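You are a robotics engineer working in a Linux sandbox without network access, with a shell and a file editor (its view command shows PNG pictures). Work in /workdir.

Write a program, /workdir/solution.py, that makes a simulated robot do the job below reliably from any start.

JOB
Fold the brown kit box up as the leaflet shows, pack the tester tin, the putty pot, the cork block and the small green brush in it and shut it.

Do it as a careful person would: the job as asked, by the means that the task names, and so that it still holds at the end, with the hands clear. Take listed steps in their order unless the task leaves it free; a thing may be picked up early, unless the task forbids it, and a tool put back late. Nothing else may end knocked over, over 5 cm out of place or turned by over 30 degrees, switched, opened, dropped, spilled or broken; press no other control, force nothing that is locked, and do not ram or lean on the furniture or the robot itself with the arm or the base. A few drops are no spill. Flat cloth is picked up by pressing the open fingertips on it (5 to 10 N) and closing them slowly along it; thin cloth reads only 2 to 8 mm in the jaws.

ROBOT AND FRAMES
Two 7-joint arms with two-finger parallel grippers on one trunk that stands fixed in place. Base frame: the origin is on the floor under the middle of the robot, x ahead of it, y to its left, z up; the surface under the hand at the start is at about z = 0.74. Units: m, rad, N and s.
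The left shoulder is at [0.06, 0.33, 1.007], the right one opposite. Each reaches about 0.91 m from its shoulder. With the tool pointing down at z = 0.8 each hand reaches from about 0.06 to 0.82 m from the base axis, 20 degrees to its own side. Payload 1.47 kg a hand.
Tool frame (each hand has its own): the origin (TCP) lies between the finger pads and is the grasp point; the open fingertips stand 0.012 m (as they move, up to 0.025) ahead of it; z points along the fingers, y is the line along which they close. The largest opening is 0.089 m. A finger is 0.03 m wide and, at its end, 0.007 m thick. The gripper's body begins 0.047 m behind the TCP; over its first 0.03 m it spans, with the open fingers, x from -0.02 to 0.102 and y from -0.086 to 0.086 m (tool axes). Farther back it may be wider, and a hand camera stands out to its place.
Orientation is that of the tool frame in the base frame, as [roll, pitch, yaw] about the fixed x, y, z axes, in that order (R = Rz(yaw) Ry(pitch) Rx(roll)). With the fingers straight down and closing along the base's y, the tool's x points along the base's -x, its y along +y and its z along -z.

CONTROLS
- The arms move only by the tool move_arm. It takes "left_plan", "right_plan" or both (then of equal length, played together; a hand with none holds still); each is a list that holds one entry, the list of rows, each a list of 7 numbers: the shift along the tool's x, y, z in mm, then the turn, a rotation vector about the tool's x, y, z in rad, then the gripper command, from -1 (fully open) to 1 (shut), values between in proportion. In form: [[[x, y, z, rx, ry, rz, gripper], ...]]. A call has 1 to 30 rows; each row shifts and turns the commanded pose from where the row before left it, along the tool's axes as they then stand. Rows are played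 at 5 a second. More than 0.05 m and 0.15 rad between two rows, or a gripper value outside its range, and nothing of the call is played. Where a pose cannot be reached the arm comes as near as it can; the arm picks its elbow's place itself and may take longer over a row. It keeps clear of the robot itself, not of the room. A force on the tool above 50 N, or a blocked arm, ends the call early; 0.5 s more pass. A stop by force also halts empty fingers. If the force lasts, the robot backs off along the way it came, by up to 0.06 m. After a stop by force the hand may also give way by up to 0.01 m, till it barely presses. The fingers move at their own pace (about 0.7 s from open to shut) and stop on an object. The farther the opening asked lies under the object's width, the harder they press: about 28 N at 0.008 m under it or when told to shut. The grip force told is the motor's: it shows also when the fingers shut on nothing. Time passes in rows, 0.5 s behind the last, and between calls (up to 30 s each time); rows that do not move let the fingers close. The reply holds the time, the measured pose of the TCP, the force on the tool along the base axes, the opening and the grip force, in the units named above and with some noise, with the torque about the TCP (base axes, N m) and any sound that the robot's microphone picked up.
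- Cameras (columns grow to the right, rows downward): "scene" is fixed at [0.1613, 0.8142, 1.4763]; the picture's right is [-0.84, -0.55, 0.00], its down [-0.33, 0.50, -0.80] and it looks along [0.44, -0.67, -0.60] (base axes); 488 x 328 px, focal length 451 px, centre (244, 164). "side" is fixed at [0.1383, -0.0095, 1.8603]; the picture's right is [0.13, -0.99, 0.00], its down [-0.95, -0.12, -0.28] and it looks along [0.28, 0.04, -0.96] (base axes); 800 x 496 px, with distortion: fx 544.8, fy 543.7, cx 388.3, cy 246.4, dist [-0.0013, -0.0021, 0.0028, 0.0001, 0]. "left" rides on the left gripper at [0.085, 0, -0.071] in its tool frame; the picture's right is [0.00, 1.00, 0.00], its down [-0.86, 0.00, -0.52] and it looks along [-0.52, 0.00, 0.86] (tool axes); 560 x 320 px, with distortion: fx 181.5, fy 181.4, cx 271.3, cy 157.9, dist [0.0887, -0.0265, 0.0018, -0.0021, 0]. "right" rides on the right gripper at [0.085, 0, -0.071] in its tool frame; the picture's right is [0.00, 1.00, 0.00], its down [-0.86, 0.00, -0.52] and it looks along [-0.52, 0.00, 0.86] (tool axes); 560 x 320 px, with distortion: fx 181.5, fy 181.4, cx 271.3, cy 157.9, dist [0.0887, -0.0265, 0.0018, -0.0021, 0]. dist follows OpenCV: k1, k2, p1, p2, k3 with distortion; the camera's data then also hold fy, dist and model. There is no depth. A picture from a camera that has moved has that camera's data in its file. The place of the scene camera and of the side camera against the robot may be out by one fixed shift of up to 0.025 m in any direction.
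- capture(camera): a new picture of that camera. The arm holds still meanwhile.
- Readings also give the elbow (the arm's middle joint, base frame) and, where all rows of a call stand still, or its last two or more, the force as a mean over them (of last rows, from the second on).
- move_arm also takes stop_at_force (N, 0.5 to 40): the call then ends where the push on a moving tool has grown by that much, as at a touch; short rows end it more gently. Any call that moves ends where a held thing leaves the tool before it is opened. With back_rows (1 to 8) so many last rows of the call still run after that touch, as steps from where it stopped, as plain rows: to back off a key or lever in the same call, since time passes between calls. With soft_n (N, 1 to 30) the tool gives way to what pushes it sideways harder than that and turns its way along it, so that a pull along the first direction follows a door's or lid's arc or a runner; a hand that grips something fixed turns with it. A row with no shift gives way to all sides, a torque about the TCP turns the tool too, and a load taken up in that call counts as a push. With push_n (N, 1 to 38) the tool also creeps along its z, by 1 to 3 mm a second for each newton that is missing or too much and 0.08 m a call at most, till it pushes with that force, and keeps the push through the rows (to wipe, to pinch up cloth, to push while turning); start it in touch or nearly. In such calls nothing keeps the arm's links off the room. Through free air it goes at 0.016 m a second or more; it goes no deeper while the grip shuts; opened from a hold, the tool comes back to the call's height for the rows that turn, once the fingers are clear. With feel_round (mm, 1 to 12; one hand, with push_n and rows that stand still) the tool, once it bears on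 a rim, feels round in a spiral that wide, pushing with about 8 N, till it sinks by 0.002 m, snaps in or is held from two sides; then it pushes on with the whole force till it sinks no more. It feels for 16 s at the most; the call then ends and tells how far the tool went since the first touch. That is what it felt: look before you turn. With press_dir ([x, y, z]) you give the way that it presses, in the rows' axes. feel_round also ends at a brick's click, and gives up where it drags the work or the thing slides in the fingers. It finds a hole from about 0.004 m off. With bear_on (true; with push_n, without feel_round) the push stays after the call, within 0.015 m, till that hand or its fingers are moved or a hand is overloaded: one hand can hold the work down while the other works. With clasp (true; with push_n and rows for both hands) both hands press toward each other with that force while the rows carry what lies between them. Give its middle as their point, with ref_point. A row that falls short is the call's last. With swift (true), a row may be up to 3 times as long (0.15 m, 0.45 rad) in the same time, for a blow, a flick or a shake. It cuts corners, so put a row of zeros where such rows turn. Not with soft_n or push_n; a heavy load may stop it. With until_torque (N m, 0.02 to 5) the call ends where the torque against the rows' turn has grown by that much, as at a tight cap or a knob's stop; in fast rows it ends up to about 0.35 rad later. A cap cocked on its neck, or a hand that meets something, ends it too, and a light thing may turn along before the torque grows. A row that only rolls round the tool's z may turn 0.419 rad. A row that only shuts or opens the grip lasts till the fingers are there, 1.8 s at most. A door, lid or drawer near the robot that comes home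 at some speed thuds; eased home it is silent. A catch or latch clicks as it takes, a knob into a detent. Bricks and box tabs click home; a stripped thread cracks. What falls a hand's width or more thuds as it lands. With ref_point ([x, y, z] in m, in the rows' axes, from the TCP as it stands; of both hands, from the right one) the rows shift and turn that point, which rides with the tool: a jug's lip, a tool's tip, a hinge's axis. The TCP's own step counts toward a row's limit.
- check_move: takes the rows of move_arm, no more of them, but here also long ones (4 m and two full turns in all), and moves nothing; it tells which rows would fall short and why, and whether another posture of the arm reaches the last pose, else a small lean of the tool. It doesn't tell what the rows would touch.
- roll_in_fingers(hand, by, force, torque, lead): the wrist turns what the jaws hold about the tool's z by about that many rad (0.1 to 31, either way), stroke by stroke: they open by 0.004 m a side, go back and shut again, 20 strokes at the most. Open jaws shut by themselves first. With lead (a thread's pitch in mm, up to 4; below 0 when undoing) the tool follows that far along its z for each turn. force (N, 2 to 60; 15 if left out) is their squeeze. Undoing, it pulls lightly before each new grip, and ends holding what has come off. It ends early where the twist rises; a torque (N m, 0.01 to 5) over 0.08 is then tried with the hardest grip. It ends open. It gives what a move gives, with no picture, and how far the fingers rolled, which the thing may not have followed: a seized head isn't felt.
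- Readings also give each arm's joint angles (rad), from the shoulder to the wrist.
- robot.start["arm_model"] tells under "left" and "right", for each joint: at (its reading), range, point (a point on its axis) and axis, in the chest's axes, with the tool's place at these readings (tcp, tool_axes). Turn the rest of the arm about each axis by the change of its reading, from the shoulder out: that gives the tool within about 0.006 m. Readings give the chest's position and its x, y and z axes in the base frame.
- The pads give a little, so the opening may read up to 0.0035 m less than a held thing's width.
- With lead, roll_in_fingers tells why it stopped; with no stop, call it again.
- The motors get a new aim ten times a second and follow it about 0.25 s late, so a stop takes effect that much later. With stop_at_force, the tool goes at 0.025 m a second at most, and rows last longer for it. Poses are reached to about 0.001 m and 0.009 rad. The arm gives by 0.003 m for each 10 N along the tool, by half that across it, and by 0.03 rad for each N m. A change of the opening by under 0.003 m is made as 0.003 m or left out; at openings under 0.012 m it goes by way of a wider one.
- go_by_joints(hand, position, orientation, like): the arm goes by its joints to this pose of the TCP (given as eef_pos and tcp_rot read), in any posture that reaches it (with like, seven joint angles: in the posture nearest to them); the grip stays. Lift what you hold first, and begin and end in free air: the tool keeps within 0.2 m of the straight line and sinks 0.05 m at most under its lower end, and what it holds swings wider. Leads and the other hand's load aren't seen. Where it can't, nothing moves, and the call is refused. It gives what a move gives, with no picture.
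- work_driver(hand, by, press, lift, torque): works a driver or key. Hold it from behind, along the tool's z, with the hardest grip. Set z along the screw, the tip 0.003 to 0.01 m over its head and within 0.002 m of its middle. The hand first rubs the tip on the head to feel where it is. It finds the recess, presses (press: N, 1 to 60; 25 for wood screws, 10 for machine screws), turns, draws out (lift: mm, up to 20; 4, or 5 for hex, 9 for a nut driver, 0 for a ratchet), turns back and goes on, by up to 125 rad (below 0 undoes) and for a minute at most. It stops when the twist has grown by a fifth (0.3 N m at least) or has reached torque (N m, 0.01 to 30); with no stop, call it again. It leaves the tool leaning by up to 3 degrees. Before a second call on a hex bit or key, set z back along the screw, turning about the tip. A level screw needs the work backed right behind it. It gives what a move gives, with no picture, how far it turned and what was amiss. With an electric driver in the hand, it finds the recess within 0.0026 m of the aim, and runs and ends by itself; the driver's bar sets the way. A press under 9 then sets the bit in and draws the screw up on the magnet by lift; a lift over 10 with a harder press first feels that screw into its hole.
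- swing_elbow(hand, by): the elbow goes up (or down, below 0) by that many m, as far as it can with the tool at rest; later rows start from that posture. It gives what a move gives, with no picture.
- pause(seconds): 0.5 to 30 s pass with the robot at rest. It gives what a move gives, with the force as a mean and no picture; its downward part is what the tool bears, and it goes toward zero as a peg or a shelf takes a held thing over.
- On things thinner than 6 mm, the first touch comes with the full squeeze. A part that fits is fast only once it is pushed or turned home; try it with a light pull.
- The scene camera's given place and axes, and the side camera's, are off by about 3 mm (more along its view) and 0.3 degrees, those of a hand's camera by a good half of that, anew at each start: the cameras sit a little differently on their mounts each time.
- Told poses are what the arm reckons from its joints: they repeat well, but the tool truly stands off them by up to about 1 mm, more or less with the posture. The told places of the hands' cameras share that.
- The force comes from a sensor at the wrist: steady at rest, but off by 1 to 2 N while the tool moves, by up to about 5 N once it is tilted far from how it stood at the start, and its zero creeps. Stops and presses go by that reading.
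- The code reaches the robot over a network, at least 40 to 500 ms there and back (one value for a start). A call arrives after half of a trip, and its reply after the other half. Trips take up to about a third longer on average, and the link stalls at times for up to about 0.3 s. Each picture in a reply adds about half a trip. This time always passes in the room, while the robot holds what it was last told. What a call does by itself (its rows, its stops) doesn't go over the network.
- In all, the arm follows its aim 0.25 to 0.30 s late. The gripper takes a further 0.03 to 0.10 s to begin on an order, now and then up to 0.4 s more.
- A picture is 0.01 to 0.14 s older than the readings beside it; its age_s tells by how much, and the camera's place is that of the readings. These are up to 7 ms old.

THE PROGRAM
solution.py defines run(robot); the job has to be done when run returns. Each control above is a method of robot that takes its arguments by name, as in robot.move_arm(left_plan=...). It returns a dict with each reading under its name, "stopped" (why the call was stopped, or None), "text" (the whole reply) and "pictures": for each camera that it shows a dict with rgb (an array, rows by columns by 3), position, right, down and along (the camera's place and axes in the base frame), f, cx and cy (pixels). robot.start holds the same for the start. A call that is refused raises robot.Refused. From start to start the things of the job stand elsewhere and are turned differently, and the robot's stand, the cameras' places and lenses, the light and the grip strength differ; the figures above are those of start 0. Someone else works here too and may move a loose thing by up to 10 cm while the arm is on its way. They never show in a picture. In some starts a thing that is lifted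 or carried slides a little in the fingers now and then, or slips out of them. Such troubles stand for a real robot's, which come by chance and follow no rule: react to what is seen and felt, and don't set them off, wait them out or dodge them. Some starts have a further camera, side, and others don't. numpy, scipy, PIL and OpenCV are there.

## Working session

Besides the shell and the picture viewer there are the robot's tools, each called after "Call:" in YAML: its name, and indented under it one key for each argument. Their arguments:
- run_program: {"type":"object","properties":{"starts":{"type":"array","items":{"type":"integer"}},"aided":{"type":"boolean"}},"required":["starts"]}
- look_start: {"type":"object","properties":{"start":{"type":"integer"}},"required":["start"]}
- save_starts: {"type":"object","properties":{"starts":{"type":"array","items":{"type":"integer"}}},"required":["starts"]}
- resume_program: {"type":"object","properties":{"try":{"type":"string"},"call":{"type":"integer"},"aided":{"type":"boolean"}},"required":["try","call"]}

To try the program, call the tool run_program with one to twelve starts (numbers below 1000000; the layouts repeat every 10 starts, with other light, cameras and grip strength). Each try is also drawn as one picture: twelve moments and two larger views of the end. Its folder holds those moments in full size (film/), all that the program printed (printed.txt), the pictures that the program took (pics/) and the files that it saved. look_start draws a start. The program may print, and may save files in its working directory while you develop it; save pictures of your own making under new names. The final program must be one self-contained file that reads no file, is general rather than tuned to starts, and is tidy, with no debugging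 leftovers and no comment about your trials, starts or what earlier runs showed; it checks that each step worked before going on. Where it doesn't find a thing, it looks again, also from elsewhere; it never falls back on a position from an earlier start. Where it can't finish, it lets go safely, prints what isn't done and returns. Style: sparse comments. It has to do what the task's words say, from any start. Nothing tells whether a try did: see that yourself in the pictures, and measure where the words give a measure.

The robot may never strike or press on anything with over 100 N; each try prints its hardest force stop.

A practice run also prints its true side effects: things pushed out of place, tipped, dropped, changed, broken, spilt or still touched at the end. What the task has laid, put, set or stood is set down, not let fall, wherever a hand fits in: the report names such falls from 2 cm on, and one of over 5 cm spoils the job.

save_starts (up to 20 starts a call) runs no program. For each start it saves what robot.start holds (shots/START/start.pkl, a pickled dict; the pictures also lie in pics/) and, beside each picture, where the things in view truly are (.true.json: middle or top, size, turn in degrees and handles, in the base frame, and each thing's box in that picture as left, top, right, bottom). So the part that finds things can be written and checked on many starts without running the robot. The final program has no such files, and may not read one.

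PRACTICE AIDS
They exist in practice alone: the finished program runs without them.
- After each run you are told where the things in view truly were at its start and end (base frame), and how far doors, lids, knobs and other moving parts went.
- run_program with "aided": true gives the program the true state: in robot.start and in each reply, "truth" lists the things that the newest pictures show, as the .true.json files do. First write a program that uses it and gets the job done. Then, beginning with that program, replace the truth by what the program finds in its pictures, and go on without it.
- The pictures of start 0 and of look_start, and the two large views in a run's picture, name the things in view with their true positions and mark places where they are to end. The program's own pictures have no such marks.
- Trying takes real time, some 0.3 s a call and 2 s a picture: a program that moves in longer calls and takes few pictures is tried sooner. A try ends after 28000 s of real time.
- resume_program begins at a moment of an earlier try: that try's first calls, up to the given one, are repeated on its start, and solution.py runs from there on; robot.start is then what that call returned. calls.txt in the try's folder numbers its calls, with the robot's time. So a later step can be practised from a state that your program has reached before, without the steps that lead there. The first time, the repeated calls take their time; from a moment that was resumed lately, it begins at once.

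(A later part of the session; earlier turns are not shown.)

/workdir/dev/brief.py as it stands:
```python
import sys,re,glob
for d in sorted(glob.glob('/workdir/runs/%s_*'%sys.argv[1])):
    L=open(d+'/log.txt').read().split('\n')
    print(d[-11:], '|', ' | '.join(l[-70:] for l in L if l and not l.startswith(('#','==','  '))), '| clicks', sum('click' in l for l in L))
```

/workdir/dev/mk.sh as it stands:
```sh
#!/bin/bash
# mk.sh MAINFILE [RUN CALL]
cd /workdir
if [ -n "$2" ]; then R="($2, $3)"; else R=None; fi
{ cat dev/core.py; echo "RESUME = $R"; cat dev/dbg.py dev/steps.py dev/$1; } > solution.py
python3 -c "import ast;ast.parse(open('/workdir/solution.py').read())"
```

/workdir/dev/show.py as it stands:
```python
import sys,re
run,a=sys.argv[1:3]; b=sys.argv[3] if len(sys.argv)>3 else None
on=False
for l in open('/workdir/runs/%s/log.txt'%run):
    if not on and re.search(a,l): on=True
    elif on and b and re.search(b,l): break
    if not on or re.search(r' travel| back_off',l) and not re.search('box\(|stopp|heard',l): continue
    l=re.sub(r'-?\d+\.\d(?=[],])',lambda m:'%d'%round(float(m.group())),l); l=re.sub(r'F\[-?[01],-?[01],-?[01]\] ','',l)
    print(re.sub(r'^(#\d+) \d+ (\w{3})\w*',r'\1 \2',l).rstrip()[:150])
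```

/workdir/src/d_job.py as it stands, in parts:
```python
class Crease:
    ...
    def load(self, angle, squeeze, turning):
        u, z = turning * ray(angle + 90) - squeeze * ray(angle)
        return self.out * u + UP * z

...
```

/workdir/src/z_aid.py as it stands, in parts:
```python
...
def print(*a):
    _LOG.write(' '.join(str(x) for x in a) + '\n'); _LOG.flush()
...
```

Call:
run_program:
  starts: [0,6,1,9]
  aided: true

```text
start 0: the program ran to its end; ended at 419 s after 226 calls; force stops 0; side effects: none; picture: runs/046_start0/film.png
truly, at the start (base frame, m): brown kit box middle [0.499, -0.045, 0.741], turned -94.0 degrees; tester tin middle [0.402, 0.176, 0.751], turned 90.0 degrees; brown kit box inside top [0.5, -0.045, 0.743], turned -94.0 degrees; putty pot middle [0.344, -0.274, 0.751], turned 96.0 degrees; cork block middle [0.491, 0.198, 0.75], turned 76.0 degrees; small green brush middle [0.494, -0.371, 0.748], turned -67.0 degrees; brown kit box right side middle [0.489, -0.176, 0.741], turned to 0.0 degrees (shut 90.0, open 0.0); brown kit box right front ear middle [0.387, -0.168, 0.741], turned to -0.0 degrees (shut 90.0, open 0.0); brown kit box right back ear middle [0.589, -0.183, 0.741], turned to 0.0 degrees (shut 90.0, open 0.0); brown kit box left front ear middle [0.406, 0.093, 0.741], turned to -0.0 degrees (shut 90.0, open 0.0); brown kit box right lid wing middle [0.69, -0.18, 0.741], turned to 0.0 degrees (shut 90.0, open 0.0); brown kit box front wall middle [0.398, -0.038, 0.741], turned to -0.0 degrees (shut 90.0, open 0.0); brown kit box back wall middle [0.6, -0.053, 0.741], turned to -0.0 degrees (shut 90.0, open 0.0); brown kit box wall top middle [0.37, -0.036, 0.741], turned to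 -0.0 degrees (shut 90.0, open 0.0); brown kit box left side middle [0.508, 0.086, 0.741], turned to 0.0 degrees (shut 90.0, open 0.0); brown kit box inner wall middle [0.343, -0.034, 0.741], turned to -0.0 degrees (shut 90.0, open 0.0)
truly, at the end (base frame, m): brown kit box middle [0.471, -0.039, 0.741], turned -92.0 degrees; tester tin middle [0.468, 0.025, 0.754], turned 53.0 degrees; brown kit box inside top [0.473, -0.039, 0.743], turned -92.0 degrees; putty pot middle [0.464, -0.107, 0.754], turned 129.0 degrees; small green brush middle [0.519, -0.041, 0.751], turned -92.0 degrees; brown kit box wall top middle [0.397, -0.037, 0.791], turned to 87.4 degrees (shut 90.0, open 0.0); brown kit box lid flap middle [0.406, -0.037, 0.769], turned to 86.7 degrees (shut 90.0, open 0.0); brown kit box front wall middle [0.394, -0.037, 0.766], turned to 89.4 degrees (shut 90.0, open 0.0); brown kit box inner wall middle [0.401, -0.037, 0.767], turned to 91.7 degrees (shut 90.0, open 0.0); brown kit box left front ear middle [0.4, 0.04, 0.766], turned to 89.6 degrees (shut 90.0, open 0.0); brown kit box lid middle [0.478, -0.04, 0.79], turned to 93.0 degrees (shut 90.0, open 0.0); brown kit box right front ear middle [0.395, -0.113, 0.766], turned to 89.6 degrees (shut 90.0, open 0.0); brown kit box left lid wing middle [0.479, 0.063, 0.771], turned to 89.1 degrees (shut 90.0, open 0.0); brown kit box left side middle [0.475, 0.067, 0.766], turned to 90.9 degrees (shut 90.0, open 0.0); brown kit box right lid wing middle [0.471, -0.142, 0.771], turned to 88.4 degrees (shut 90.0, open 0.0); brown kit box right side middle [0.467, -0.145, 0.766], turned to 90.9 degrees (shut 90.0, open 0.0)
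truly, parts that move: brown kit box right side turns from 90 (shut) to 0 (open) degrees: 0 at the start, 0 to 152.2 on the way, 90.9 at the end; brown kit box right front ear turns from 90 (shut) to 0 (open) degrees: -0 at the start, -50.2 to 165.5 on the way, 89.6 at the end; brown kit box right back ear turns from 90 (shut) to 0 (open) degrees: 0 at the start, -50.2 to 165.6 on the way, 89.5 at the end; brown kit box left front ear turns from 90 (shut) to 0 (open) degrees: -0 at the start, -50 to 165.1 on the way, 89.6 at the end; brown kit box right lid wing turns from 90 (shut) to 0 (open) degrees: 0 at the start, 0 to 159 on the way, 88.4 at the end; brown kit box front wall turns from 90 (shut) to 0 (open) degrees: -0 at the start, -0 to 90.6 on the way, 89.4 at the end; brown kit box back wall turns from 90 (shut) to 0 (open) degrees: -0 at the start, -0.5 to 90.6 on the way, 87.4 at the end; brown kit box wall top turns from 90 (shut) to 0 (open) degrees: -0 at the start, -0 to 98.6 on the way, 87.4 at the end

start 6: the program ran to its end; ended at 402 s after 225 calls; force stops 0; side effects: none; picture: runs/046_start6/film.png
truly, at the start (base frame, m): brown kit box middle [0.548, -0.068, 0.741], turned -71.0 degrees; tester tin middle [0.41, 0.163, 0.751], turned 149.0 degrees; brown kit box inside top [0.55, -0.067, 0.743], turned -71.0 degrees; putty pot middle [0.396, -0.317, 0.751], turned -7.0 degrees; cork block middle [0.567, 0.217, 0.75], turned -112.0 degrees; small green brush middle [0.555, -0.36, 0.748], turned -157.0 degrees; brown kit box left side middle [0.506, 0.056, 0.741], turned to 0.0 degrees (shut 90.0, open 0.0); brown kit box left front ear middle [0.409, 0.023, 0.741], turned to -0.0 degrees (shut 90.0, open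 0.0); brown kit box right front ear middle [0.494, -0.225, 0.741], turned to -0.0 degrees (shut 90.0, open 0.0); brown kit box inner wall middle [0.4, -0.119, 0.741], turned to -0.0 degrees (shut 90.0, open 0.0); brown kit box wall top middle [0.426, -0.11, 0.741], turned to -0.0 degrees (shut 90.0, open 0.0); brown kit box left back ear middle [0.601, 0.089, 0.741], turned to 0.0 degrees (shut 90.0, open 0.0); brown kit box front wall middle [0.453, -0.101, 0.741], turned to -0.0 degrees (shut 90.0, open 0.0); brown kit box right side middle [0.591, -0.192, 0.741], turned to 0.0 degrees (shut 90.0, open 0.0); brown kit box back wall middle [0.644, -0.035, 0.741], turned to -0.0 degrees (shut 90.0, open 0.0); brown kit box left lid wing middle [0.698, 0.111, 0.741], turned to 0.0 degrees (shut 90.0, open 0.0)
truly, at the end (base frame, m): brown kit box middle [0.466, -0.037, 0.741], turned -93.0 degrees; tester tin middle [0.465, 0.029, 0.754], turned 111.0 degrees; brown kit box inside top [0.468, -0.037, 0.743], turned -93.0 degrees; putty pot middle [0.456, -0.102, 0.754], turned 16.0 degrees; cork block middle [0.449, -0.038, 0.753], turned -4.0 degrees; small green brush middle [0.513, -0.04, 0.751], turned -94.0 degrees; brown kit box wall top middle [0.393, -0.033, 0.79], turned to 90.6 degrees (shut 90.0, open 0.0); brown kit box front wall middle [0.39, -0.033, 0.766], turned to 89.4 degrees (shut 90.0, open 0.0); brown kit box lid flap middle [0.401, -0.033, 0.768], turned to 86.2 degrees (shut 90.0, open 0.0); brown kit box inner wall middle [0.397, -0.033, 0.766], turned to 88.5 degrees (shut 90.0, open 0.0); brown kit box left front ear middle [0.397, 0.044, 0.766], turned to 89.6 degrees (shut 90.0, open 0.0); brown kit box lid middle [0.473, -0.037,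 0.789], turned to 93.5 degrees (shut 90.0, open 0.0); brown kit box right front ear middle [0.389, -0.109, 0.765], turned to 89.6 degrees (shut 90.0, open 0.0); brown kit box left lid wing middle [0.476, 0.065, 0.771], turned to 88.0 degrees (shut 90.0, open 0.0); brown kit box left side middle [0.472, 0.069, 0.766], turned to 90.7 degrees (shut 90.0, open 0.0); brown kit box right lid wing middle [0.465, -0.139, 0.771], turned to 88.6 degrees (shut 90.0, open 0.0)
truly, parts that move: brown kit box left side turns from 90 (shut) to 0 (open) degrees: 0 at the start, 0 to 151.6 on the way, 90.7 at the end; brown kit box left front ear turns from 90 (shut) to 0 (open) degrees: -0 at the start, -48.2 to 167.2 on the way, 89.6 at the end; brown kit box right front ear turns from 90 (shut) to 0 (open) degrees: -0 at the start, -53.8 to 164.1 on the way, 89.6 at the end; brown kit box inner wall turns from 90 (shut) to 0 (open) degrees: -0 at the start, -0 to 108.9 on the way, 88.5 at the end; brown kit box wall top turns from 90 (shut) to 0 (open) degrees: -0 at the start, -0 to 98.2 on the way, 90.6 at the end; brown kit box left back ear turns from 90 (shut) to 0 (open) degrees: 0 at the start, -48.1 to 167.9 on the way, 89.5 at the end; brown kit box front wall turns from 90 (shut) to 0 (open) degrees: -0 at the start, -0 to 90.7 on the way, 89.4 at the end; brown kit box right side turns from 90 (shut) to 0 (open) degrees: 0 at the start, 0 to 153.2 on the way, 91.4 at the end

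start 1: the program ran to its end; ended at 488 s after 226 calls; force stops 0; side effects: none; picture: runs/046_start1/film.png
truly, at the start (base frame, m): brown kit box middle [0.465, -0.046, 0.741], turned -98.0 degrees; tester tin middle [0.372, 0.168, 0.751], turned -18.0 degrees; brown kit box inside top [0.467, -0.046, 0.743], turned -98.0 degrees; putty pot middle [0.363, -0.247, 0.751], turned -178.0 degrees; cork block middle [0.519, 0.255, 0.75], turned -18.0 degrees; small green brush middle [0.544, -0.344, 0.748], turned 179.0 degrees; brown kit box right side middle [0.446, -0.176, 0.741], turned to 0.0 degrees (shut 90.0, open 0.0); brown kit box right back ear middle [0.546, -0.19, 0.741], turned to 0.0 degrees (shut 90.0, open 0.0); brown kit box left front ear middle [0.382, 0.098, 0.741], turned to -0.0 degrees (shut 90.0, open 0.0); brown kit box left side middle [0.483, 0.084, 0.741], turned to 0.0 degrees (shut 90.0, open 0.0); brown kit box right front ear middle [0.345, -0.161, 0.741], turned to -0.0 degrees (shut 90.0, open 0.0); brown kit box right lid wing middle [0.646, -0.193, 0.741], turned to 0.0 degrees (shut 90.0, open 0.0); brown kit box left back ear middle [0.583, 0.07, 0.741], turned to 0.0 degrees (shut 90.0, open 0.0); brown kit box back wall middle [0.565, -0.06, 0.741], turned to -0.0 degrees (shut 90.0, open 0.0); brown kit box front wall middle [0.365, -0.032, 0.741], turned to -0.0 degrees (shut 90.0, open 0.0); brown kit box wall top middle [0.337, -0.028, 0.741], turned to -0.0 degrees (shut 90.0, open 0.0)
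truly, at the end (base frame, m): brown kit box middle [0.471, -0.038, 0.741], turned -92.0 degrees; tester tin middle [0.468, 0.027, 0.754], turned -53.0 degrees; brown kit box inside top [0.473, -0.038, 0.743], turned -92.0 degrees; putty pot middle [0.463, -0.105, 0.754], turned -150.0 degrees; cork block middle [0.455, -0.04, 0.753], turned -2.0 degrees; brown kit box wall top middle [0.398, -0.035, 0.791], turned to 87.9 degrees (shut 90.0, open 0.0); brown kit box front wall middle [0.394, -0.035, 0.766], turned to 89.4 degrees (shut 90.0, open 0.0); brown kit box lid flap middle [0.406, -0.036, 0.768], turned to 86.3 degrees (shut 90.0, open 0.0); brown kit box inner wall middle [0.401, -0.036, 0.767], turned to 91.3 degrees (shut 90.0, open 0.0); brown kit box left front ear middle [0.401, 0.041, 0.765], turned to 89.6 degrees (shut 90.0, open 0.0); brown kit box lid middle [0.478, -0.038, 0.789], turned to 93.4 degrees (shut 90.0, open 0.0); brown kit box right front ear middle [0.395, -0.112, 0.765], turned to 89.6 degrees (shut 90.0, open 0.0); brown kit box left lid wing middle [0.479, 0.064, 0.771], turned to 89.1 degrees (shut 90.0, open 0.0); brown kit box left side middle [0.475, 0.068, 0.766], turned to 91.4 degrees (shut 90.0, open 0.0); brown kit box right lid wing middle [0.471, -0.141, 0.771], turned to 89.2 degrees (shut 90.0, open 0.0); brown kit box right side middle [0.467, -0.144, 0.766], turned to 91.4 degrees (shut 90.0, open 0.0)
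truly, parts that move: brown kit box right side turns from 90 (shut) to 0 (open) degrees: 0 at the start, 0 to 152.7 on the way, 91.4 at the end; brown kit box right back ear turns from 90 (shut) to 0 (open) degrees: 0 at the start, -52.4 to 168.1 on the way, 89.5 at the end; brown kit box left front ear turns from 90 (shut) to 0 (open) degrees: -0 at the start, -55.3 to 165 on the way, 89.6 at the end; brown kit box left side turns from 90 (shut) to 0 (open) degrees: 0 at the start, 0 to 153.6 on the way, 91.4 at the end; brown kit box right front ear turns from 90 (shut) to 0 (open) degrees: -0 at the start, -52.5 to 166.6 on the way, 89.6 at the end; brown kit box right lid wing turns from 90 (shut) to 0 (open) degrees: 0 at the start, 0 to 158.8 on the way, 89.2 at the end; brown kit box left back ear turns from 90 (shut) to 0 (open) degrees: 0 at the start, -55.2 to 166.6 on the way, 90.4 at the end; brown kit box back wall turns from 90 (shut) to 0 (open) degrees: -0 at the start, -0.1 to 90.6 on the way, 87.5 at the end

start 9: the program ran to its end; ended at 436 s after 265 calls; force stops 0; side effects: none; picture: runs/046_start9/film.png
truly, at the start (base frame, m): brown kit box middle [0.457, 0.085, 0.741], turned -105.0 degrees; tester tin middle [0.377, 0.361, 0.751], turned -52.0 degrees; brown kit box inside top [0.458, 0.085, 0.743], turned -105.0 degrees; putty pot middle [0.377, -0.151, 0.751], turned -13.0 degrees; cork block middle [0.489, 0.372, 0.75], turned 56.0 degrees; small green brush middle [0.513, -0.281, 0.748], turned 57.0 degrees; brown kit box left side middle [0.49, 0.212, 0.741], turned to 0.0 degrees (shut 90.0, open 0.0); brown kit box right side middle [0.423, -0.041, 0.741], turned to 0.0 degrees (shut 90.0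, open 0.0); brown kit box right back ear middle [0.521, -0.067, 0.741], turned to 0.0 degrees (shut 90.0, open 0.0); brown kit box left front ear middle [0.391, 0.238, 0.741], turned to -0.0 degrees (shut 90.0, open 0.0); brown kit box left back ear middle [0.587, 0.187, 0.741], turned to 0.0 degrees (shut 90.0, open 0.0); brown kit box right front ear middle [0.324, -0.015, 0.741], turned to -0.0 degrees (shut 90.0, open 0.0); brown kit box right lid wing middle [0.62, -0.082, 0.741], turned to 0.0 degrees (shut 90.0, open 0.0); brown kit box back wall middle [0.555, 0.06, 0.741], turned to -0.0 degrees (shut 90.0, open 0.0); brown kit box front wall middle [0.359, 0.111, 0.741], turned to -0.0 degrees (shut 90.0, open 0.0); brown kit box wall top middle [0.332, 0.118, 0.741], turned to -0.0 degrees (shut 90.0, open 0.0)
truly, at the end (base frame, m): brown kit box middle [0.369, 0.047, 0.741], turned -117.0 degrees; tester tin middle [0.403, 0.102, 0.754], turned -111.0 degrees; brown kit box inside top [0.371, 0.046, 0.743], turned -117.0 degrees; putty pot middle [0.349, -0.017, 0.754], turned -8.0 degrees; cork block middle [0.365, 0.047, 0.753], turned 154.0 degrees; small green brush middle [0.409, 0.028, 0.751], turned 63.0 degrees; brown kit box wall top middle [0.304, 0.08, 0.791], turned to 89.4 degrees (shut 90.0, open 0.0); brown kit box right lid wing middle [0.44, -0.105, 0.849], turned to 89.7 degrees (shut 90.0, open 0.0); brown kit box front wall middle [0.301, 0.082, 0.766], turned to 89.4 degrees (shut 90.0, open 0.0); brown kit box inner wall middle [0.307, 0.079, 0.767], turned to 89.8 degrees (shut 90.0, open 0.0); brown kit box left front ear middle [0.34, 0.149, 0.766], turned to 89.6 degrees (shut 90.0, open 0.0); brown kit box right front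 ear middle [0.269, 0.012, 0.765], turned to 89.6 degrees (shut 90.0, open 0.0); brown kit box left side middle [0.418, 0.142, 0.766], turned to 89.1 degrees (shut 90.0, open 0.0); brown kit box lid flap middle [0.526, -0.034, 0.92], turned to 41.6 degrees (shut 90.0, open 0.0); brown kit box right back ear middle [0.396, -0.056, 0.765], turned to 95.2 degrees (shut 90.0, open 0.0); brown kit box right side middle [0.321, -0.048, 0.766], turned to 91.4 degrees (shut 90.0, open 0.0)
truly, parts that move: brown kit box left side turns from 90 (shut) to 0 (open) degrees: 0 at the start, 0 to 153.4 on the way, 89.1 at the end; brown kit box right side turns from 90 (shut) to 0 (open) degrees: 0 at the start, 0 to 153.1 on the way, 91.4 at the end; brown kit box right back ear turns from 90 (shut) to 0 (open) degrees: 0 at the start, -53.6 to 169.1 on the way, 95.2 at the end; brown kit box left front ear turns from 90 (shut) to 0 (open) degrees: -0 at the start, -54.5 to 167.3 on the way, 89.6 at the end; brown kit box left back ear turns from 90 (shut) to 0 (open) degrees: 0 at the start, -54.5 to 166.9 on the way, 92.2 at the end; brown kit box right front ear turns from 90 (shut) to 0 (open) degrees: -0 at the start, -53.7 to 167.4 on the way, 89.6 at the end; brown kit box right lid wing turns from 90 (shut) to 0 (open) degrees: 0 at the start, 0 to 161 on the way, 89.7 at the end; brown kit box back wall turns from 90 (shut) to 0 (open) degrees: -0 at the start, -0.1 to 91 on the way, 90.8 at the end
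```

```bash
cd /workdir; python3 dev/brief.py 046; python3 dev/show.py 046_start9 '== sliding' '== packing' | grep -v "ben \|mee " | head -40; python3 dev/show.py 046_start9 '== shutting' | head -30
```

```text
/046_start0 | DONE | clicks 1
/046_start1 | DONE | clicks 1
/046_start6 | DONE | clicks 1
/046_start9 | folding the right wing: the left hand fell short | folding the left wing: the rim was not felt | folding the left wing: the rim was not felt | shutting the lid: the right hand fell short | shutting the lid: the wings are caught | shutting the lid: the wings are caught | UNFINISHED shutting the lid | clicks 1
== sliding the box
  look [456.  85. -15.] {}
#85 wor L[-74,56,22] w10
#86 wor L[-117,-39,22] w30 R[7,-225,169] box(-43,-95,0)
  look [390.   4. -15.] {}
== folding the flap
  look [390.   4. -15.] {'flap': 0}
  look [390.   4. -15.] {'flap': 53}
== folding the right wing
  look [390.   4. -15.] {'rw': 0}
folding the right wing: the left hand fell short
  look [389.   4. -15.] {'rw': 90}
== folding the left wing
  look [389.   4. -15.] {'lw': 0}
folding the left wing: the rim was not felt
  look [388.   4. -15.] {'lw': 0}
folding the left wing: the rim was not felt
  look [388.   5. -15.] {'lw': 0}
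  look [388.   6. -15.] {'lw': 89}
== sliding the box
  look [388.   6. -15.] {}
#156 wor L[-73,55,21] w10 iw=89
#157 wor L[-12,88,21] w30 R[150,-66,170] wt=90 box(73,51,13)
  look [472.  36.  -2.] {}
== raising the back wall
  look [472.  36.  -2.] {'bw': 0}
#167 wor L[-26,26,3] F[-2,6,26] R[267,-13,16] w74
#168 wor R[268,-14,22] F[2,-1,1] w3 flap=90
#169 wor R[40,-17,205] F[1,-3,-4] w3 bw=90 flap=46 lid=8
#171 wor R[201,-13,160] F[2,2,2] w3 flap=69 lid=2 box(2,0,1)
#172 wor L[-25,26,74] R[189,-68,192] w50 bw=39 flap=54 box(1,0,1)
#173 tra L[-26,72,118] R[50,-170,169] box(1,0,1)
  look [473.  36.  -1.] {'bw': 39}
== shutting the lid
  look [473.  36.  -1.] {'bw': 39, 'lid': 0}
#232 swi L[-86,24,47] F[-6,-1,28] R[286,-190,119]
#233 swi R[285,-66,55] q[0,1,0,0,0,1,0] right hand out of reach, approached as far as the arm can: row 5 (row 5: the arm is stretched; short by 0.026 
shutting the lid: the right hand fell short
#236 tra L[-96,153,235] R[-88,-228,236] box(-5,-0,-3)
#237 tra L[-84,25,128] R[150,-189,151] box(-5,-0,-3)
  look [468.  36.  -4.] {'bw': 39, 'lid': 0}
#240 swi L[-86,25,47] F[-5,-1,27] R[286,-190,118] bw=37
#241 swi R[286,-40,48]
#242 swi R[24,-40,136] F[2,0,0] lid=39
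#243 swi R[22,-40,131] F[16,-2,31] lw=87 lid=41
shutting the lid: the wings are caught
#244 bac L[-87,26,114] bw=91 flap=41 lw=85 lid=39 rbe=100 box(-39,1,-4)
#245 bac R[5,-39,114] lid=29 rbe=96 box(-48,4,-6)
#246 tra L[-98,147,236] R[-71,-232,236] box(-63,-6,-15)
#247 tra L[-85,25,127] R[150,-190,149] lid=16 box(-63,-6,-15)
  look [405.  34. -19.] {'bw': 91, 'lid': 16}
  look [405.  34. -19.] {'bw': 91, 'lid': 16}
#253 swi L[-82,25,49] F[-9,6,46] R[286,-190,118] bw=41
#254 swi R[287,-40,49]
#255 swi R[23,-39,137] flap=43 lid=39
#256 swi R[21,-37,131] F[17,-7,32] ls=90 lw=82 lid=41
shutting the lid: the wings are caught
#257 bac L[-83,25,115] bw=91 flap=36 lw=79 rbe=103 box(-29,1,-5)
#258 bac R[6,-39,115] flap=41 lid=36 rbe=98 box(-34,2,-7)
#259 tra L[-74,140,236] R[50,-220,236] lid=18 rbe=95 box(-38,1,-8)
#260 tra L[-84,25,127] R[150,-190,150] box(-38,1,-8)
  look [369.  47. -27.] {'bw': 91, 'lid': 18}
  look [369.  47. -27.] {'bw': 91, 'lid': 18}/workdir/dev/show.py:7: SyntaxWarning: invalid escape sequence '\('
  if not on or re.search(r' travel| back_off',l) and not re.search('box\(|stopp|heard',l): continue
/workdir/dev/show.py:7: SyntaxWarning: invalid escape sequence '\('
  if not on or re.search(r' travel| back_off',l) and not re.search('box\(|stopp|heard',l): continue
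```

```bash
cd /workdir && sed -i "s/'box\\\\(|stopp|heard'/r'box\\\\(|stopp|heard'/" dev/show.py; python3 dev/show.py 046_start9 '== folding the right wing' '== sliding' | head -36; for s in 0 1 6; do python3 dev/show.py 046_start$s '== rolling' '== sliding' | grep " loc" | tail -6 | cut -c1-110; done;  python3 dev/show.py 046_start0 '== shutting'
```

```text
== folding the right wing
  look [390.   4. -15.] {'rw': 0}
#106 mee L[228,23,2] F[-4,10,33] R[233,-158,0] F[0,-2,6]
#107 mee R[232,-148,0] F[-1,-7,4]
#108 ben R[232,-137,26] F[1,-13,5] rw=41
#109 ben R[232,-74,14] F[1,-2,3] rw=160
#111 ben R[234,-120,55] rw=90
folding the right wing: the left hand fell short
  look [389.   4. -15.] {'rw': 90}
== folding the left wing
  look [389.   4. -15.] {'lw': 0}
#122 mee L[200,158,-1] F[0,1,3] R[195,-23,3] F[-2,-12,35]
#123 mee L[199,142,2]
#124 mee L[199,140,2]
#125 mee L[199,138,2]
#126 mee L[199,135,2]
folding the left wing: the rim was not felt
  look [388.   4. -15.] {'lw': 0}
#133 mee L[199,158,-1] F[1,1,2] R[194,-21,3] F[-2,-11,35]
#134 mee L[200,143,2]
#135 mee L[199,141,2]
#136 mee L[200,138,2]
#137 mee L[199,136,2]
folding the left wing: the rim was not felt
  look [388.   5. -15.] {'lw': 0}
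#144 mee L[200,158,-1] F[-1,1,3] R[194,-23,3] F[-4,-13,35]
#145 mee L[199,149,-1] F[0,7,2]
#146 ben L[199,138,25] F[1,13,5] lw=41
#147 ben L[201,76,13] F[1,0,3] lw=159
#149 ben L[200,122,54] lw=89
  look [388.   6. -15.] {'lw': 89}
#71 loc L[-71,65,10] F[0,0,2] w20 iw=87 wt=80
#75 loc L[-73,66,9] w9 R[-72,-20,66] iw=109 wt=71
#76 loc L[-72,65,10] w16 iw=102 wt=77
#77 loc R[-72,-21,52] F[-1,-2,10] iw=95 wt=84 heard: click, click
#78 loc R[-72,-21,51] F[0,0,27] fw=90 iw=91 wt=88
#79 loc L[-74,81,69] w26 R[-72,-19,69]
#71 loc L[-72,64,10] F[0,-1,3] w20 iw=87 rfe=90 wt=80 box(-3,-1,0)
#75 loc L[-73,65,10] w9 R[-72,-20,66] iw=108 wt=72
#76 loc L[-73,65,9] w16 iw=102 wt=76
#77 loc R[-72,-21,52] F[0,-3,10] iw=96 wt=84 heard: click, click
#78 loc R[-73,-21,51] F[1,-2,28] iw=90 wt=90
#79 loc L[-74,82,70] w26 R[-72,-20,70]
#71 loc R[-70,-66,10] F[1,-4,2] w20 iw=89 wt=79 box(-2,1,-1)
#75 loc L[-72,20,66] R[-73,-64,9] w9 iw=109 wt=72 box(0,3,0)
#76 loc R[-73,-64,10] w16 iw=102 wt=76 box(-1,3,0)
#77 loc L[-71,21,53] F[0,1,10] iw=96 wt=83 heard: click, click
#78 loc L[-71,20,51] F[2,0,27] iw=86 wt=93
#79 loc L[-72,20,70] R[-73,-82,69] w26 box(0,3,0)
== shutting the lid
  look [473. -39.  -1.] {'bw': 40, 'lid': 0}
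#207 swi L[-84,26,47] F[-4,3,25] R[286,-191,118]
#208 swi R[286,-41,47]
#209 swi R[24,-40,136] lid=38
#210 swi R[3,-40,105] F[0,0,2] lid=59
#211 tuc L[-84,14,99] F[-1,-1,2] flap=62 lid=62
#212 tuc R[67,-20,109] w86 bw=90
#213 tuc R[45,-20,59] w86
#214 tuc L[-76,14,71] F[-5,-1,1] R[40,-20,53] F[6,0,0] w87 bw=88 flap=94 lid=73 box(0,-1,-1)
#215 tuc L[-80,14,54] F[-4,-1,1] R[38,-20,49] F[4,0,3] w87 lid=81 box(-1,-0,-1)
#216 tuc R[37,-20,48] F[3,0,3] w87 flap=92 lid=84 rbe=90 box(-2,-0,-1)
#217 tuc L[-37,10,95] lbe=89 box(-2,-0,-1)
#218 tuc L[-37,11,64] F[0,0,2] R[38,-20,47] w86 flap=89 lid=90 box(-2,-0,-1) stopped in row 3 (right hand): the held thing left the tool; the commande
#219 tuc L[-36,11,58] F[1,-1,2] R[38,-20,47] w86 flap=87 lid=93 box(-2,-0,-1)
#221 tuc R[57,-20,117] w86 box(-2,-0,-1)
#222 tuc L[-37,11,100] box(-2,-0,-1)
#224 tra L[-84,25,127] R[59,-190,150] box(-2,-0,-1)
  look [471. -39.  -2.] {'bw': 87, 'lid': 93}
DONE
```

```bash
cd /workdir && grep -A4 "^#111 " runs/046_start9/log.txt | cut -c1-330; python3 - <<'E'
import pickle,numpy as np
it=pickle.load(open('/workdir/runs/046_start9/tape.pkl','rb'))[1]
for c in (110,111,112,113):
    r=it[c-1][2]; print(c,it[c-1][0],np.round(r['left_eef_pos'],4),r['left_tcp_rot'],r['left_wrist_force'],r.get('left_mean force'),r['left_joint angles'])
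E
```

```text
#111 199 bend R[234.4,-119.6,54.8] F[0.1,0.0,-0.2] rw=90 
#112 200 travel L[227.5,71.0,118.8] F[-0.1,-2.0,-0.3] R[235.5,-160.3,114.0] F[0.1,0.1,0.1] 
folding the right wing: the left hand fell short
#113 201 back_off L[228.6,76.2,118.9] F[0.2,0.1,-0.1] 
#114 203 back_off R[234.4,-158.0,115.0] F[0.1,-0.2,-0.1] 
110 pause [ 0.619  -0.0225  0.7639] [2.698, -0.019, -0.259] [-2.1, 11.5, 32.9] [-2.06, 11.53, 32.97] [0.34, 0.855, 0.147, 1.454, 0.461, 0.794, -0.148]
111 move_arm [ 0.619  -0.0226  0.7639] [2.698, -0.019, -0.259] [-2.0, 11.4, 33.2] None [0.34, 0.855, 0.147, 1.454, 0.461, 0.794, -0.148]
112 move_arm [0.6309 0.0237 0.8808] [2.7, 0.002, -0.262] [-0.6, -1.9, -0.3] None [0.29, 0.661, 0.093, 1.419, 0.443, 1.065, -0.119]
113 move_arm [0.6333 0.0285 0.8809] [2.7, 0.002, -0.262] [0.2, 0.0, -0.1] None [0.284, 0.663, 0.089, 1.415, 0.442, 1.068, -0.124]
```

```bash
cd /workdir && ls src dev && wc -l src/* && cat mk.sh && cat src/a_robot.py
```

```text
dev:
brief.py
core.py
dbg.py
dry.py
e1.py
e2.py
e3.py
e4.py
e5.py
e6.py
fitc.py
fitk.py
ikfit.py
kin.py
lib.py
lib0.py
lib1.py
mk.sh
mont.py
show.py
steps.py
tape.py
top.py
vis.py
x1.py
x2.py
x3.py
x4.py

src:
a_robot.py
b_model.py
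c_see.py
d_job.py
z_aid.py
  301 src/a_robot.py
   88 src/b_model.py
   52 src/c_see.py
  614 src/d_job.py
  102 src/z_aid.py
 1157 total
#!/bin/bash
# mk.sh TAIL [RUNDIR CALL CODE]
cd /workdir
if [ -n "$2" ]; then R="('$2', $3, \"\"\"$4\"\"\")"; else R=None; fi
{ cat src/a_robot.py src/b_model.py src/c_see.py src/d_job.py; echo "RESUME = $R"; cat src/$1; } > solution.py
python3 -c "import ast;ast.parse(open('/workdir/solution.py').read())"
"""Folds the kit box, packs the four things and shuts the lid. Lengths are in mm, angles in degrees."""
import cv2
import numpy as np
from scipy import ndimage
from scipy.spatial.transform import Rotation

A = np.array
HANDS = ('left', 'right')
OTHER = {'left': 'right', 'right': 'left'}
SIGN = {'left': 1, 'right': -1}
UP = A([0.0, 0.0, 1.0])
TABLE = 740.0
OPEN = 88.8
STAY = (None, None, None)

# Postures of either arm with the hand at its home place.
ELBOW_UP = (0.43, -0.43, -0.01, 2.36, -0.01, 1.21, -2.72)
ELBOW_OUT = (-1.75, 0.65, 2.36, 2.34, -0.46, 1.33, -2.31)
ELBOW_WIDE = (-1.51, 0.84, 2.22, 2.32, -0.64, 1.45, -2.14)


class Hitch(Exception):
    """A step went wrong and may be tried again."""


class Unfinished(Exception):
    """A step could not be done."""


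def expect(condition, otherwise):
    if not condition:
        raise Hitch(otherwise)


def norm(v):
    return np.linalg.norm(v, axis=-1)


def unit(v):
    return A(v, float) / np.linalg.norm(v)


def sind(a):
    return np.sin(np.radians(a))


def cosd(a):
    return np.cos(np.radians(a))


def ray(a):
    return A([cosd(a), sind(a)])


def heading(v):
    return np.degrees(np.arctan2(v[1], v[0]))


def wrap(a):
    return (a + 180) % 360 - 180


def span(a, b, step):
    return np.linspace(a, b, max(1, int(np.ceil(abs(b - a) / step))) + 1)[1:]


def turned(vector):
    return cv2.Rodrigues(A(vector, float))[0]


def rot(axis, angle):
    return turned(unit(axis) * np.radians(angle))


def rotvec(R):
    return Rotation.from_matrix(R).as_rotvec()


class Frame:
    """The box's axes: origin under the middle of its floor, x toward the lid, y left, z up."""

    def __init__(self, x, y, yaw):
        self.pose = A([x, y, yaw], float)
        self.o = A([x, y, TABLE])
        self.yaw = yaw
        self.R = rot(UP, yaw)

    def p(self, x, y, z=0):
        return self.o + self.d(x, y, z)

    def d(self, x, y, z=0):
        return self.R @ A([x, y, z], float)

    def local(self, points):
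        return (points - self.o) @ self.R

    def world(self, points):
        return points @ self.R.T + self.o

    def distance(self, other):
        return max(norm(self.p(x, 0) - other.p(x, 0)) for x in (-150, 250))


# The hands. A pose is (TCP, rotation, opening).

def facing(h, turn):
    """Fingers down; the camera is toward the robot at turn 0, inward at 90, ahead at 180."""
    x = A([-cosd(turn), -SIGN[h] * sind(turn), 0])
    return np.column_stack([x, np.cross(-UP, x), -UP])


def bearing(h, p):
    return heading([p[0] - 60, 330 - SIGN[h] * p[1]])


def turn_range(h, p):
    return 40 - bearing(h, p), 330 - bearing(h, p)


def home(h, turn, opening=None):
    return A([380.0, SIGN[h] * 190, 1000]), facing(h, turn), opening


def lean_and_roll(h, pose):
    """The tool's lean from the vertical, and about how far the wrist is rolled from its middle."""
    p, R = pose[:2]
    axis = np.cross(-UP, R[:, 2])
    lean = axis / max(norm(axis), 1e-9) * np.arccos(np.clip(-R[2, 2], -1, 1))
    x = turned(-lean) @ R[:, 0]
    return lean, wrap(heading([-x[0], -SIGN[h] * x[1]]) + bearing(h, p) - 180)


def tip_depth(opening):
    return np.sqrt(54.7 ** 2 - (opening / 2 - 9.4) ** 2) - 29.5


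def tip(point, R, opening=0.0):
    return point - R[:, 2] * tip_depth(opening), R, opening


def touch(point, R, normal):
    """The shut fingertips meet a face of this normal at the point."""
    side = np.clip(-4 * R.T @ normal, -1, 1)
    return tip(point - R @ A([15 * side[0], 6 * side[1], 0]), R)


def hand_gap(pose, points):
    """Distance of each point from the gripper."""
    p, R, w = pose
    x, y, z = ((points - p) @ R).T
    d = tip_depth(w)
    blocks = [(-15, 15, w / 2 + 8, d - 20, d), (-16, 16, w / 2 + 22, d - 45, d - 20),
              (-20, 20, w / 2 + 48, -77, d - 45), (20, 104, 30, -110, -47), (-55, 55, 55, -260, -77)]
    return np.min([norm(np.maximum(0, np.stack([np.maximum(x0 - x, x - x1), abs(y) - half,
                                                np.maximum(z0 - z, z - z1)], -1)))
                   for x0, x1, half, z0, z1 in blocks], axis=0)


class Arm:
    """An arm's joints, and how far they give under a load."""
    JOINT_GIVE = A([0.92, 0.79, 1.12, 1.4, 4.8, 0.9, 14.6]) * 1e-3

    def __init__(self, model, chest):
        self.zero = A(model['at'])
        self.points = A(model['point']) + chest
        self.axes = A([unit(a) for a in model['axis']])

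    def give(self, angles, point, along):
        """mm per N at a point of the tool."""
        R, t = np.eye(3), np.zeros(3)
        levers = []
        for p, axis, change in zip(self.points, self.axes, A(angles) - self.zero):
            levers.append(np.cross(R @ axis, point / 1000 - (R @ p + t)))
            Q = turned(axis * change)
            R, t = R @ Q, R @ (p - Q @ p) + t
        J = A(levers).T
        return 1000 * (J * self.JOINT_GIVE) @ J.T + 0.13 * np.eye(3) + 0.16 * np.outer(along, along)


class Hands:
    """Moves both arms through lists of poses and keeps the newest readings."""

    def __init__(self, robot):
        self.robot = robot
        self.read = dict(robot.start)
        self.reply = robot.start
        self.heard = ''
        self.arm = {h: Arm(self.read['arm_model'][h], A(self.read['chest position'])) for h in HANDS}
        self.aim = {h: (*self.pose(h), self.width(h)) for h in HANDS}

    def pose(self, h):
        return (A(self.read[h + '_eef_pos']) * 1000,
                Rotation.from_euler('xyz', self.read[h + '_tcp_rot']).as_matrix())

    def width(self, h):
        return self.read[h + '_grip_width'] * 1000

    def force(self, h):
        return A(self.reply.get(h + '_mean force', self.read[h + '_wrist_force']))

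    def pressing(self, h, pose, force):
        """The aim at which the hand stands at the pose and pushes with the force."""
        p, R = self.pose(h)
        give = self.arm[h].give(self.read[h + '_joint angles'], p + 24 * R[:, 2], R[:, 2])
        return (pose[0] + give @ force, *pose[1:])

    def take(self, reply):
        self.read.update(reply)
        self.reply = reply
        self.heard += ' '.join(line for line in reply['text'].split('\n') if line.startswith('heard'))
        return reply

    def wait(self, seconds):
        self.take(self.robot.pause(seconds=seconds))

    def look(self, h):
        reply = self.take(self.robot.capture(camera=h))
        return View(reply['pictures'][h], [(*self.pose(k), self.width(k)) for k in HANDS])

    def track(self, h, ways, step, turn):
        p, R, w = self.aim[h]
        poses = []
        for q, Q, v in ways:
            q, Q, w = p if q is None else q, R if Q is None else Q, w if v is None else v
            change = rotvec(R.T @ Q)
            n = max(1, int(np.ceil(max(norm(q - p) / step, norm(change) / turn))))
            poses += [(p + (q - p) * i / n, R @ turned(change * i / n), w) for i in range(1, n + 1)]
            p, R = q, Q
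        return poses

    def plan(self, h, track):
        p, R, _ = self.aim[h]
        rows = []
        for q, Q, w in track:
            grip = np.clip(1 - 2 * w / OPEN, -1, 1)
            rows.append([float(x) for x in (*(R.T @ (q - p)), *rotvec(R.T @ Q), grip)])
            p, R = q, Q
        return [rows]

    def move(self, ways, swift=False, slipping=False):
        """With slipping, it is no trouble if the card slides out of the fingers."""
        if slipping:
            try:
                return self.move(ways, swift)
            except Hitch as hitch:
                expect('held thing' in str(hitch), hitch)
        step, turn = (80, 0.36) if swift else (45, 0.14)
        tracks = {h: self.track(h, poses, step, turn) for h, poses in ways.items()}
        n = max(map(len, tracks.values()))
        tracks = {h: t + t[-1:] * (n - len(t)) for h, t in tracks.items()}
        for i in range(0, n, 30):
            part = {h: t[i:i + 30] for h, t in tracks.items()}
            plans = {h + '_plan': self.plan(h, t) for h, t in part.items()}
            self.take(self.robot.move_arm(**plans, **({'swift': True} if swift else {})))
            self.aim.update({h: t[-1] for h, t in part.items()})
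            self.confirm(part)

    def confirm(self, moved):
        trouble = self.reply['stopped']
        for h in HANDS:
            (p, R), (q, Q, w) = self.pose(h), self.aim[h]
            load = norm(self.force(h))
            if self.reply['stopped']:
                self.aim[h] = (p, R, w)
            elif norm(p - q) > 3 + 0.9 * load or norm(rotvec(Q.T @ R)) > 0.04 + 0.004 * load:
                self.aim[h] = (p, R, w)
                trouble = f'the {h} hand fell short'
            elif h in moved and load < 1.2:
                self.aim[h] = (q + 0.25 * (p - q), Q, w)
        expect(not trouble, trouble)

    def take_posture(self, h, turn, posture=ELBOW_UP):
        """Goes to the home place with the joints as in the posture."""
        p, R, _ = home(h, turn)
        like = [*posture[:6], float(posture[6] + np.radians(turn))]
        if np.max(abs(A(self.read[h + '_joint angles']) - like)) > 0.3 or norm(self.pose(h)[0] - p) > 20:
            try:
                self.take(self.robot.go_by_joints(hand=h, position=(p / 1000).tolist(), like=like,
                                                  orientation=Rotation.from_matrix(R).as_euler('xyz').tolist()))
            except self.robot.Refused as refusal:
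                print(f'the {h} arm keeps its posture: {refusal}')
            self.aim[h] = (*self.pose(h), self.aim[h][2])

    def rise(self, h, height):
        """Takes the load off the hand and lifts it, with the fingertips to at least that height."""
        p, R = self.pose(h)
        lift = max(0, TABLE + height - p[2] - 24 * R[2, 2])
        return [(p + UP, R, None), (p + UP * max(lift, 1), None, None)]

    def swing(self, h, start, goal, via=None):
        """Poses between two poses, rolling the way round that the wrist allows."""
        (lean0, roll0), (lean1, roll1) = lean_and_roll(h, start), lean_and_roll(h, goal)
        marks, points = [0, 1], [start[0], goal[0]]
        if via is not None and abs(roll1 - roll0) > 50:
            marks, points = [0, 0.25, 0.75, 1], [start[0], via, via, goal[0]]
        poses = []
        for k in span(0, 1, 1 if abs(roll1 - roll0) <= 50 else 0.25):
            p = A([np.interp(k, marks, c) for c in A(points).T])
            roll = roll0 + k * (roll1 - roll0)
            poses.append((p, turned(lean0 + k * (lean1 - lean0)) @ facing(h, roll + 180 - bearing(h, p)), goal[2]))
        return poses
```

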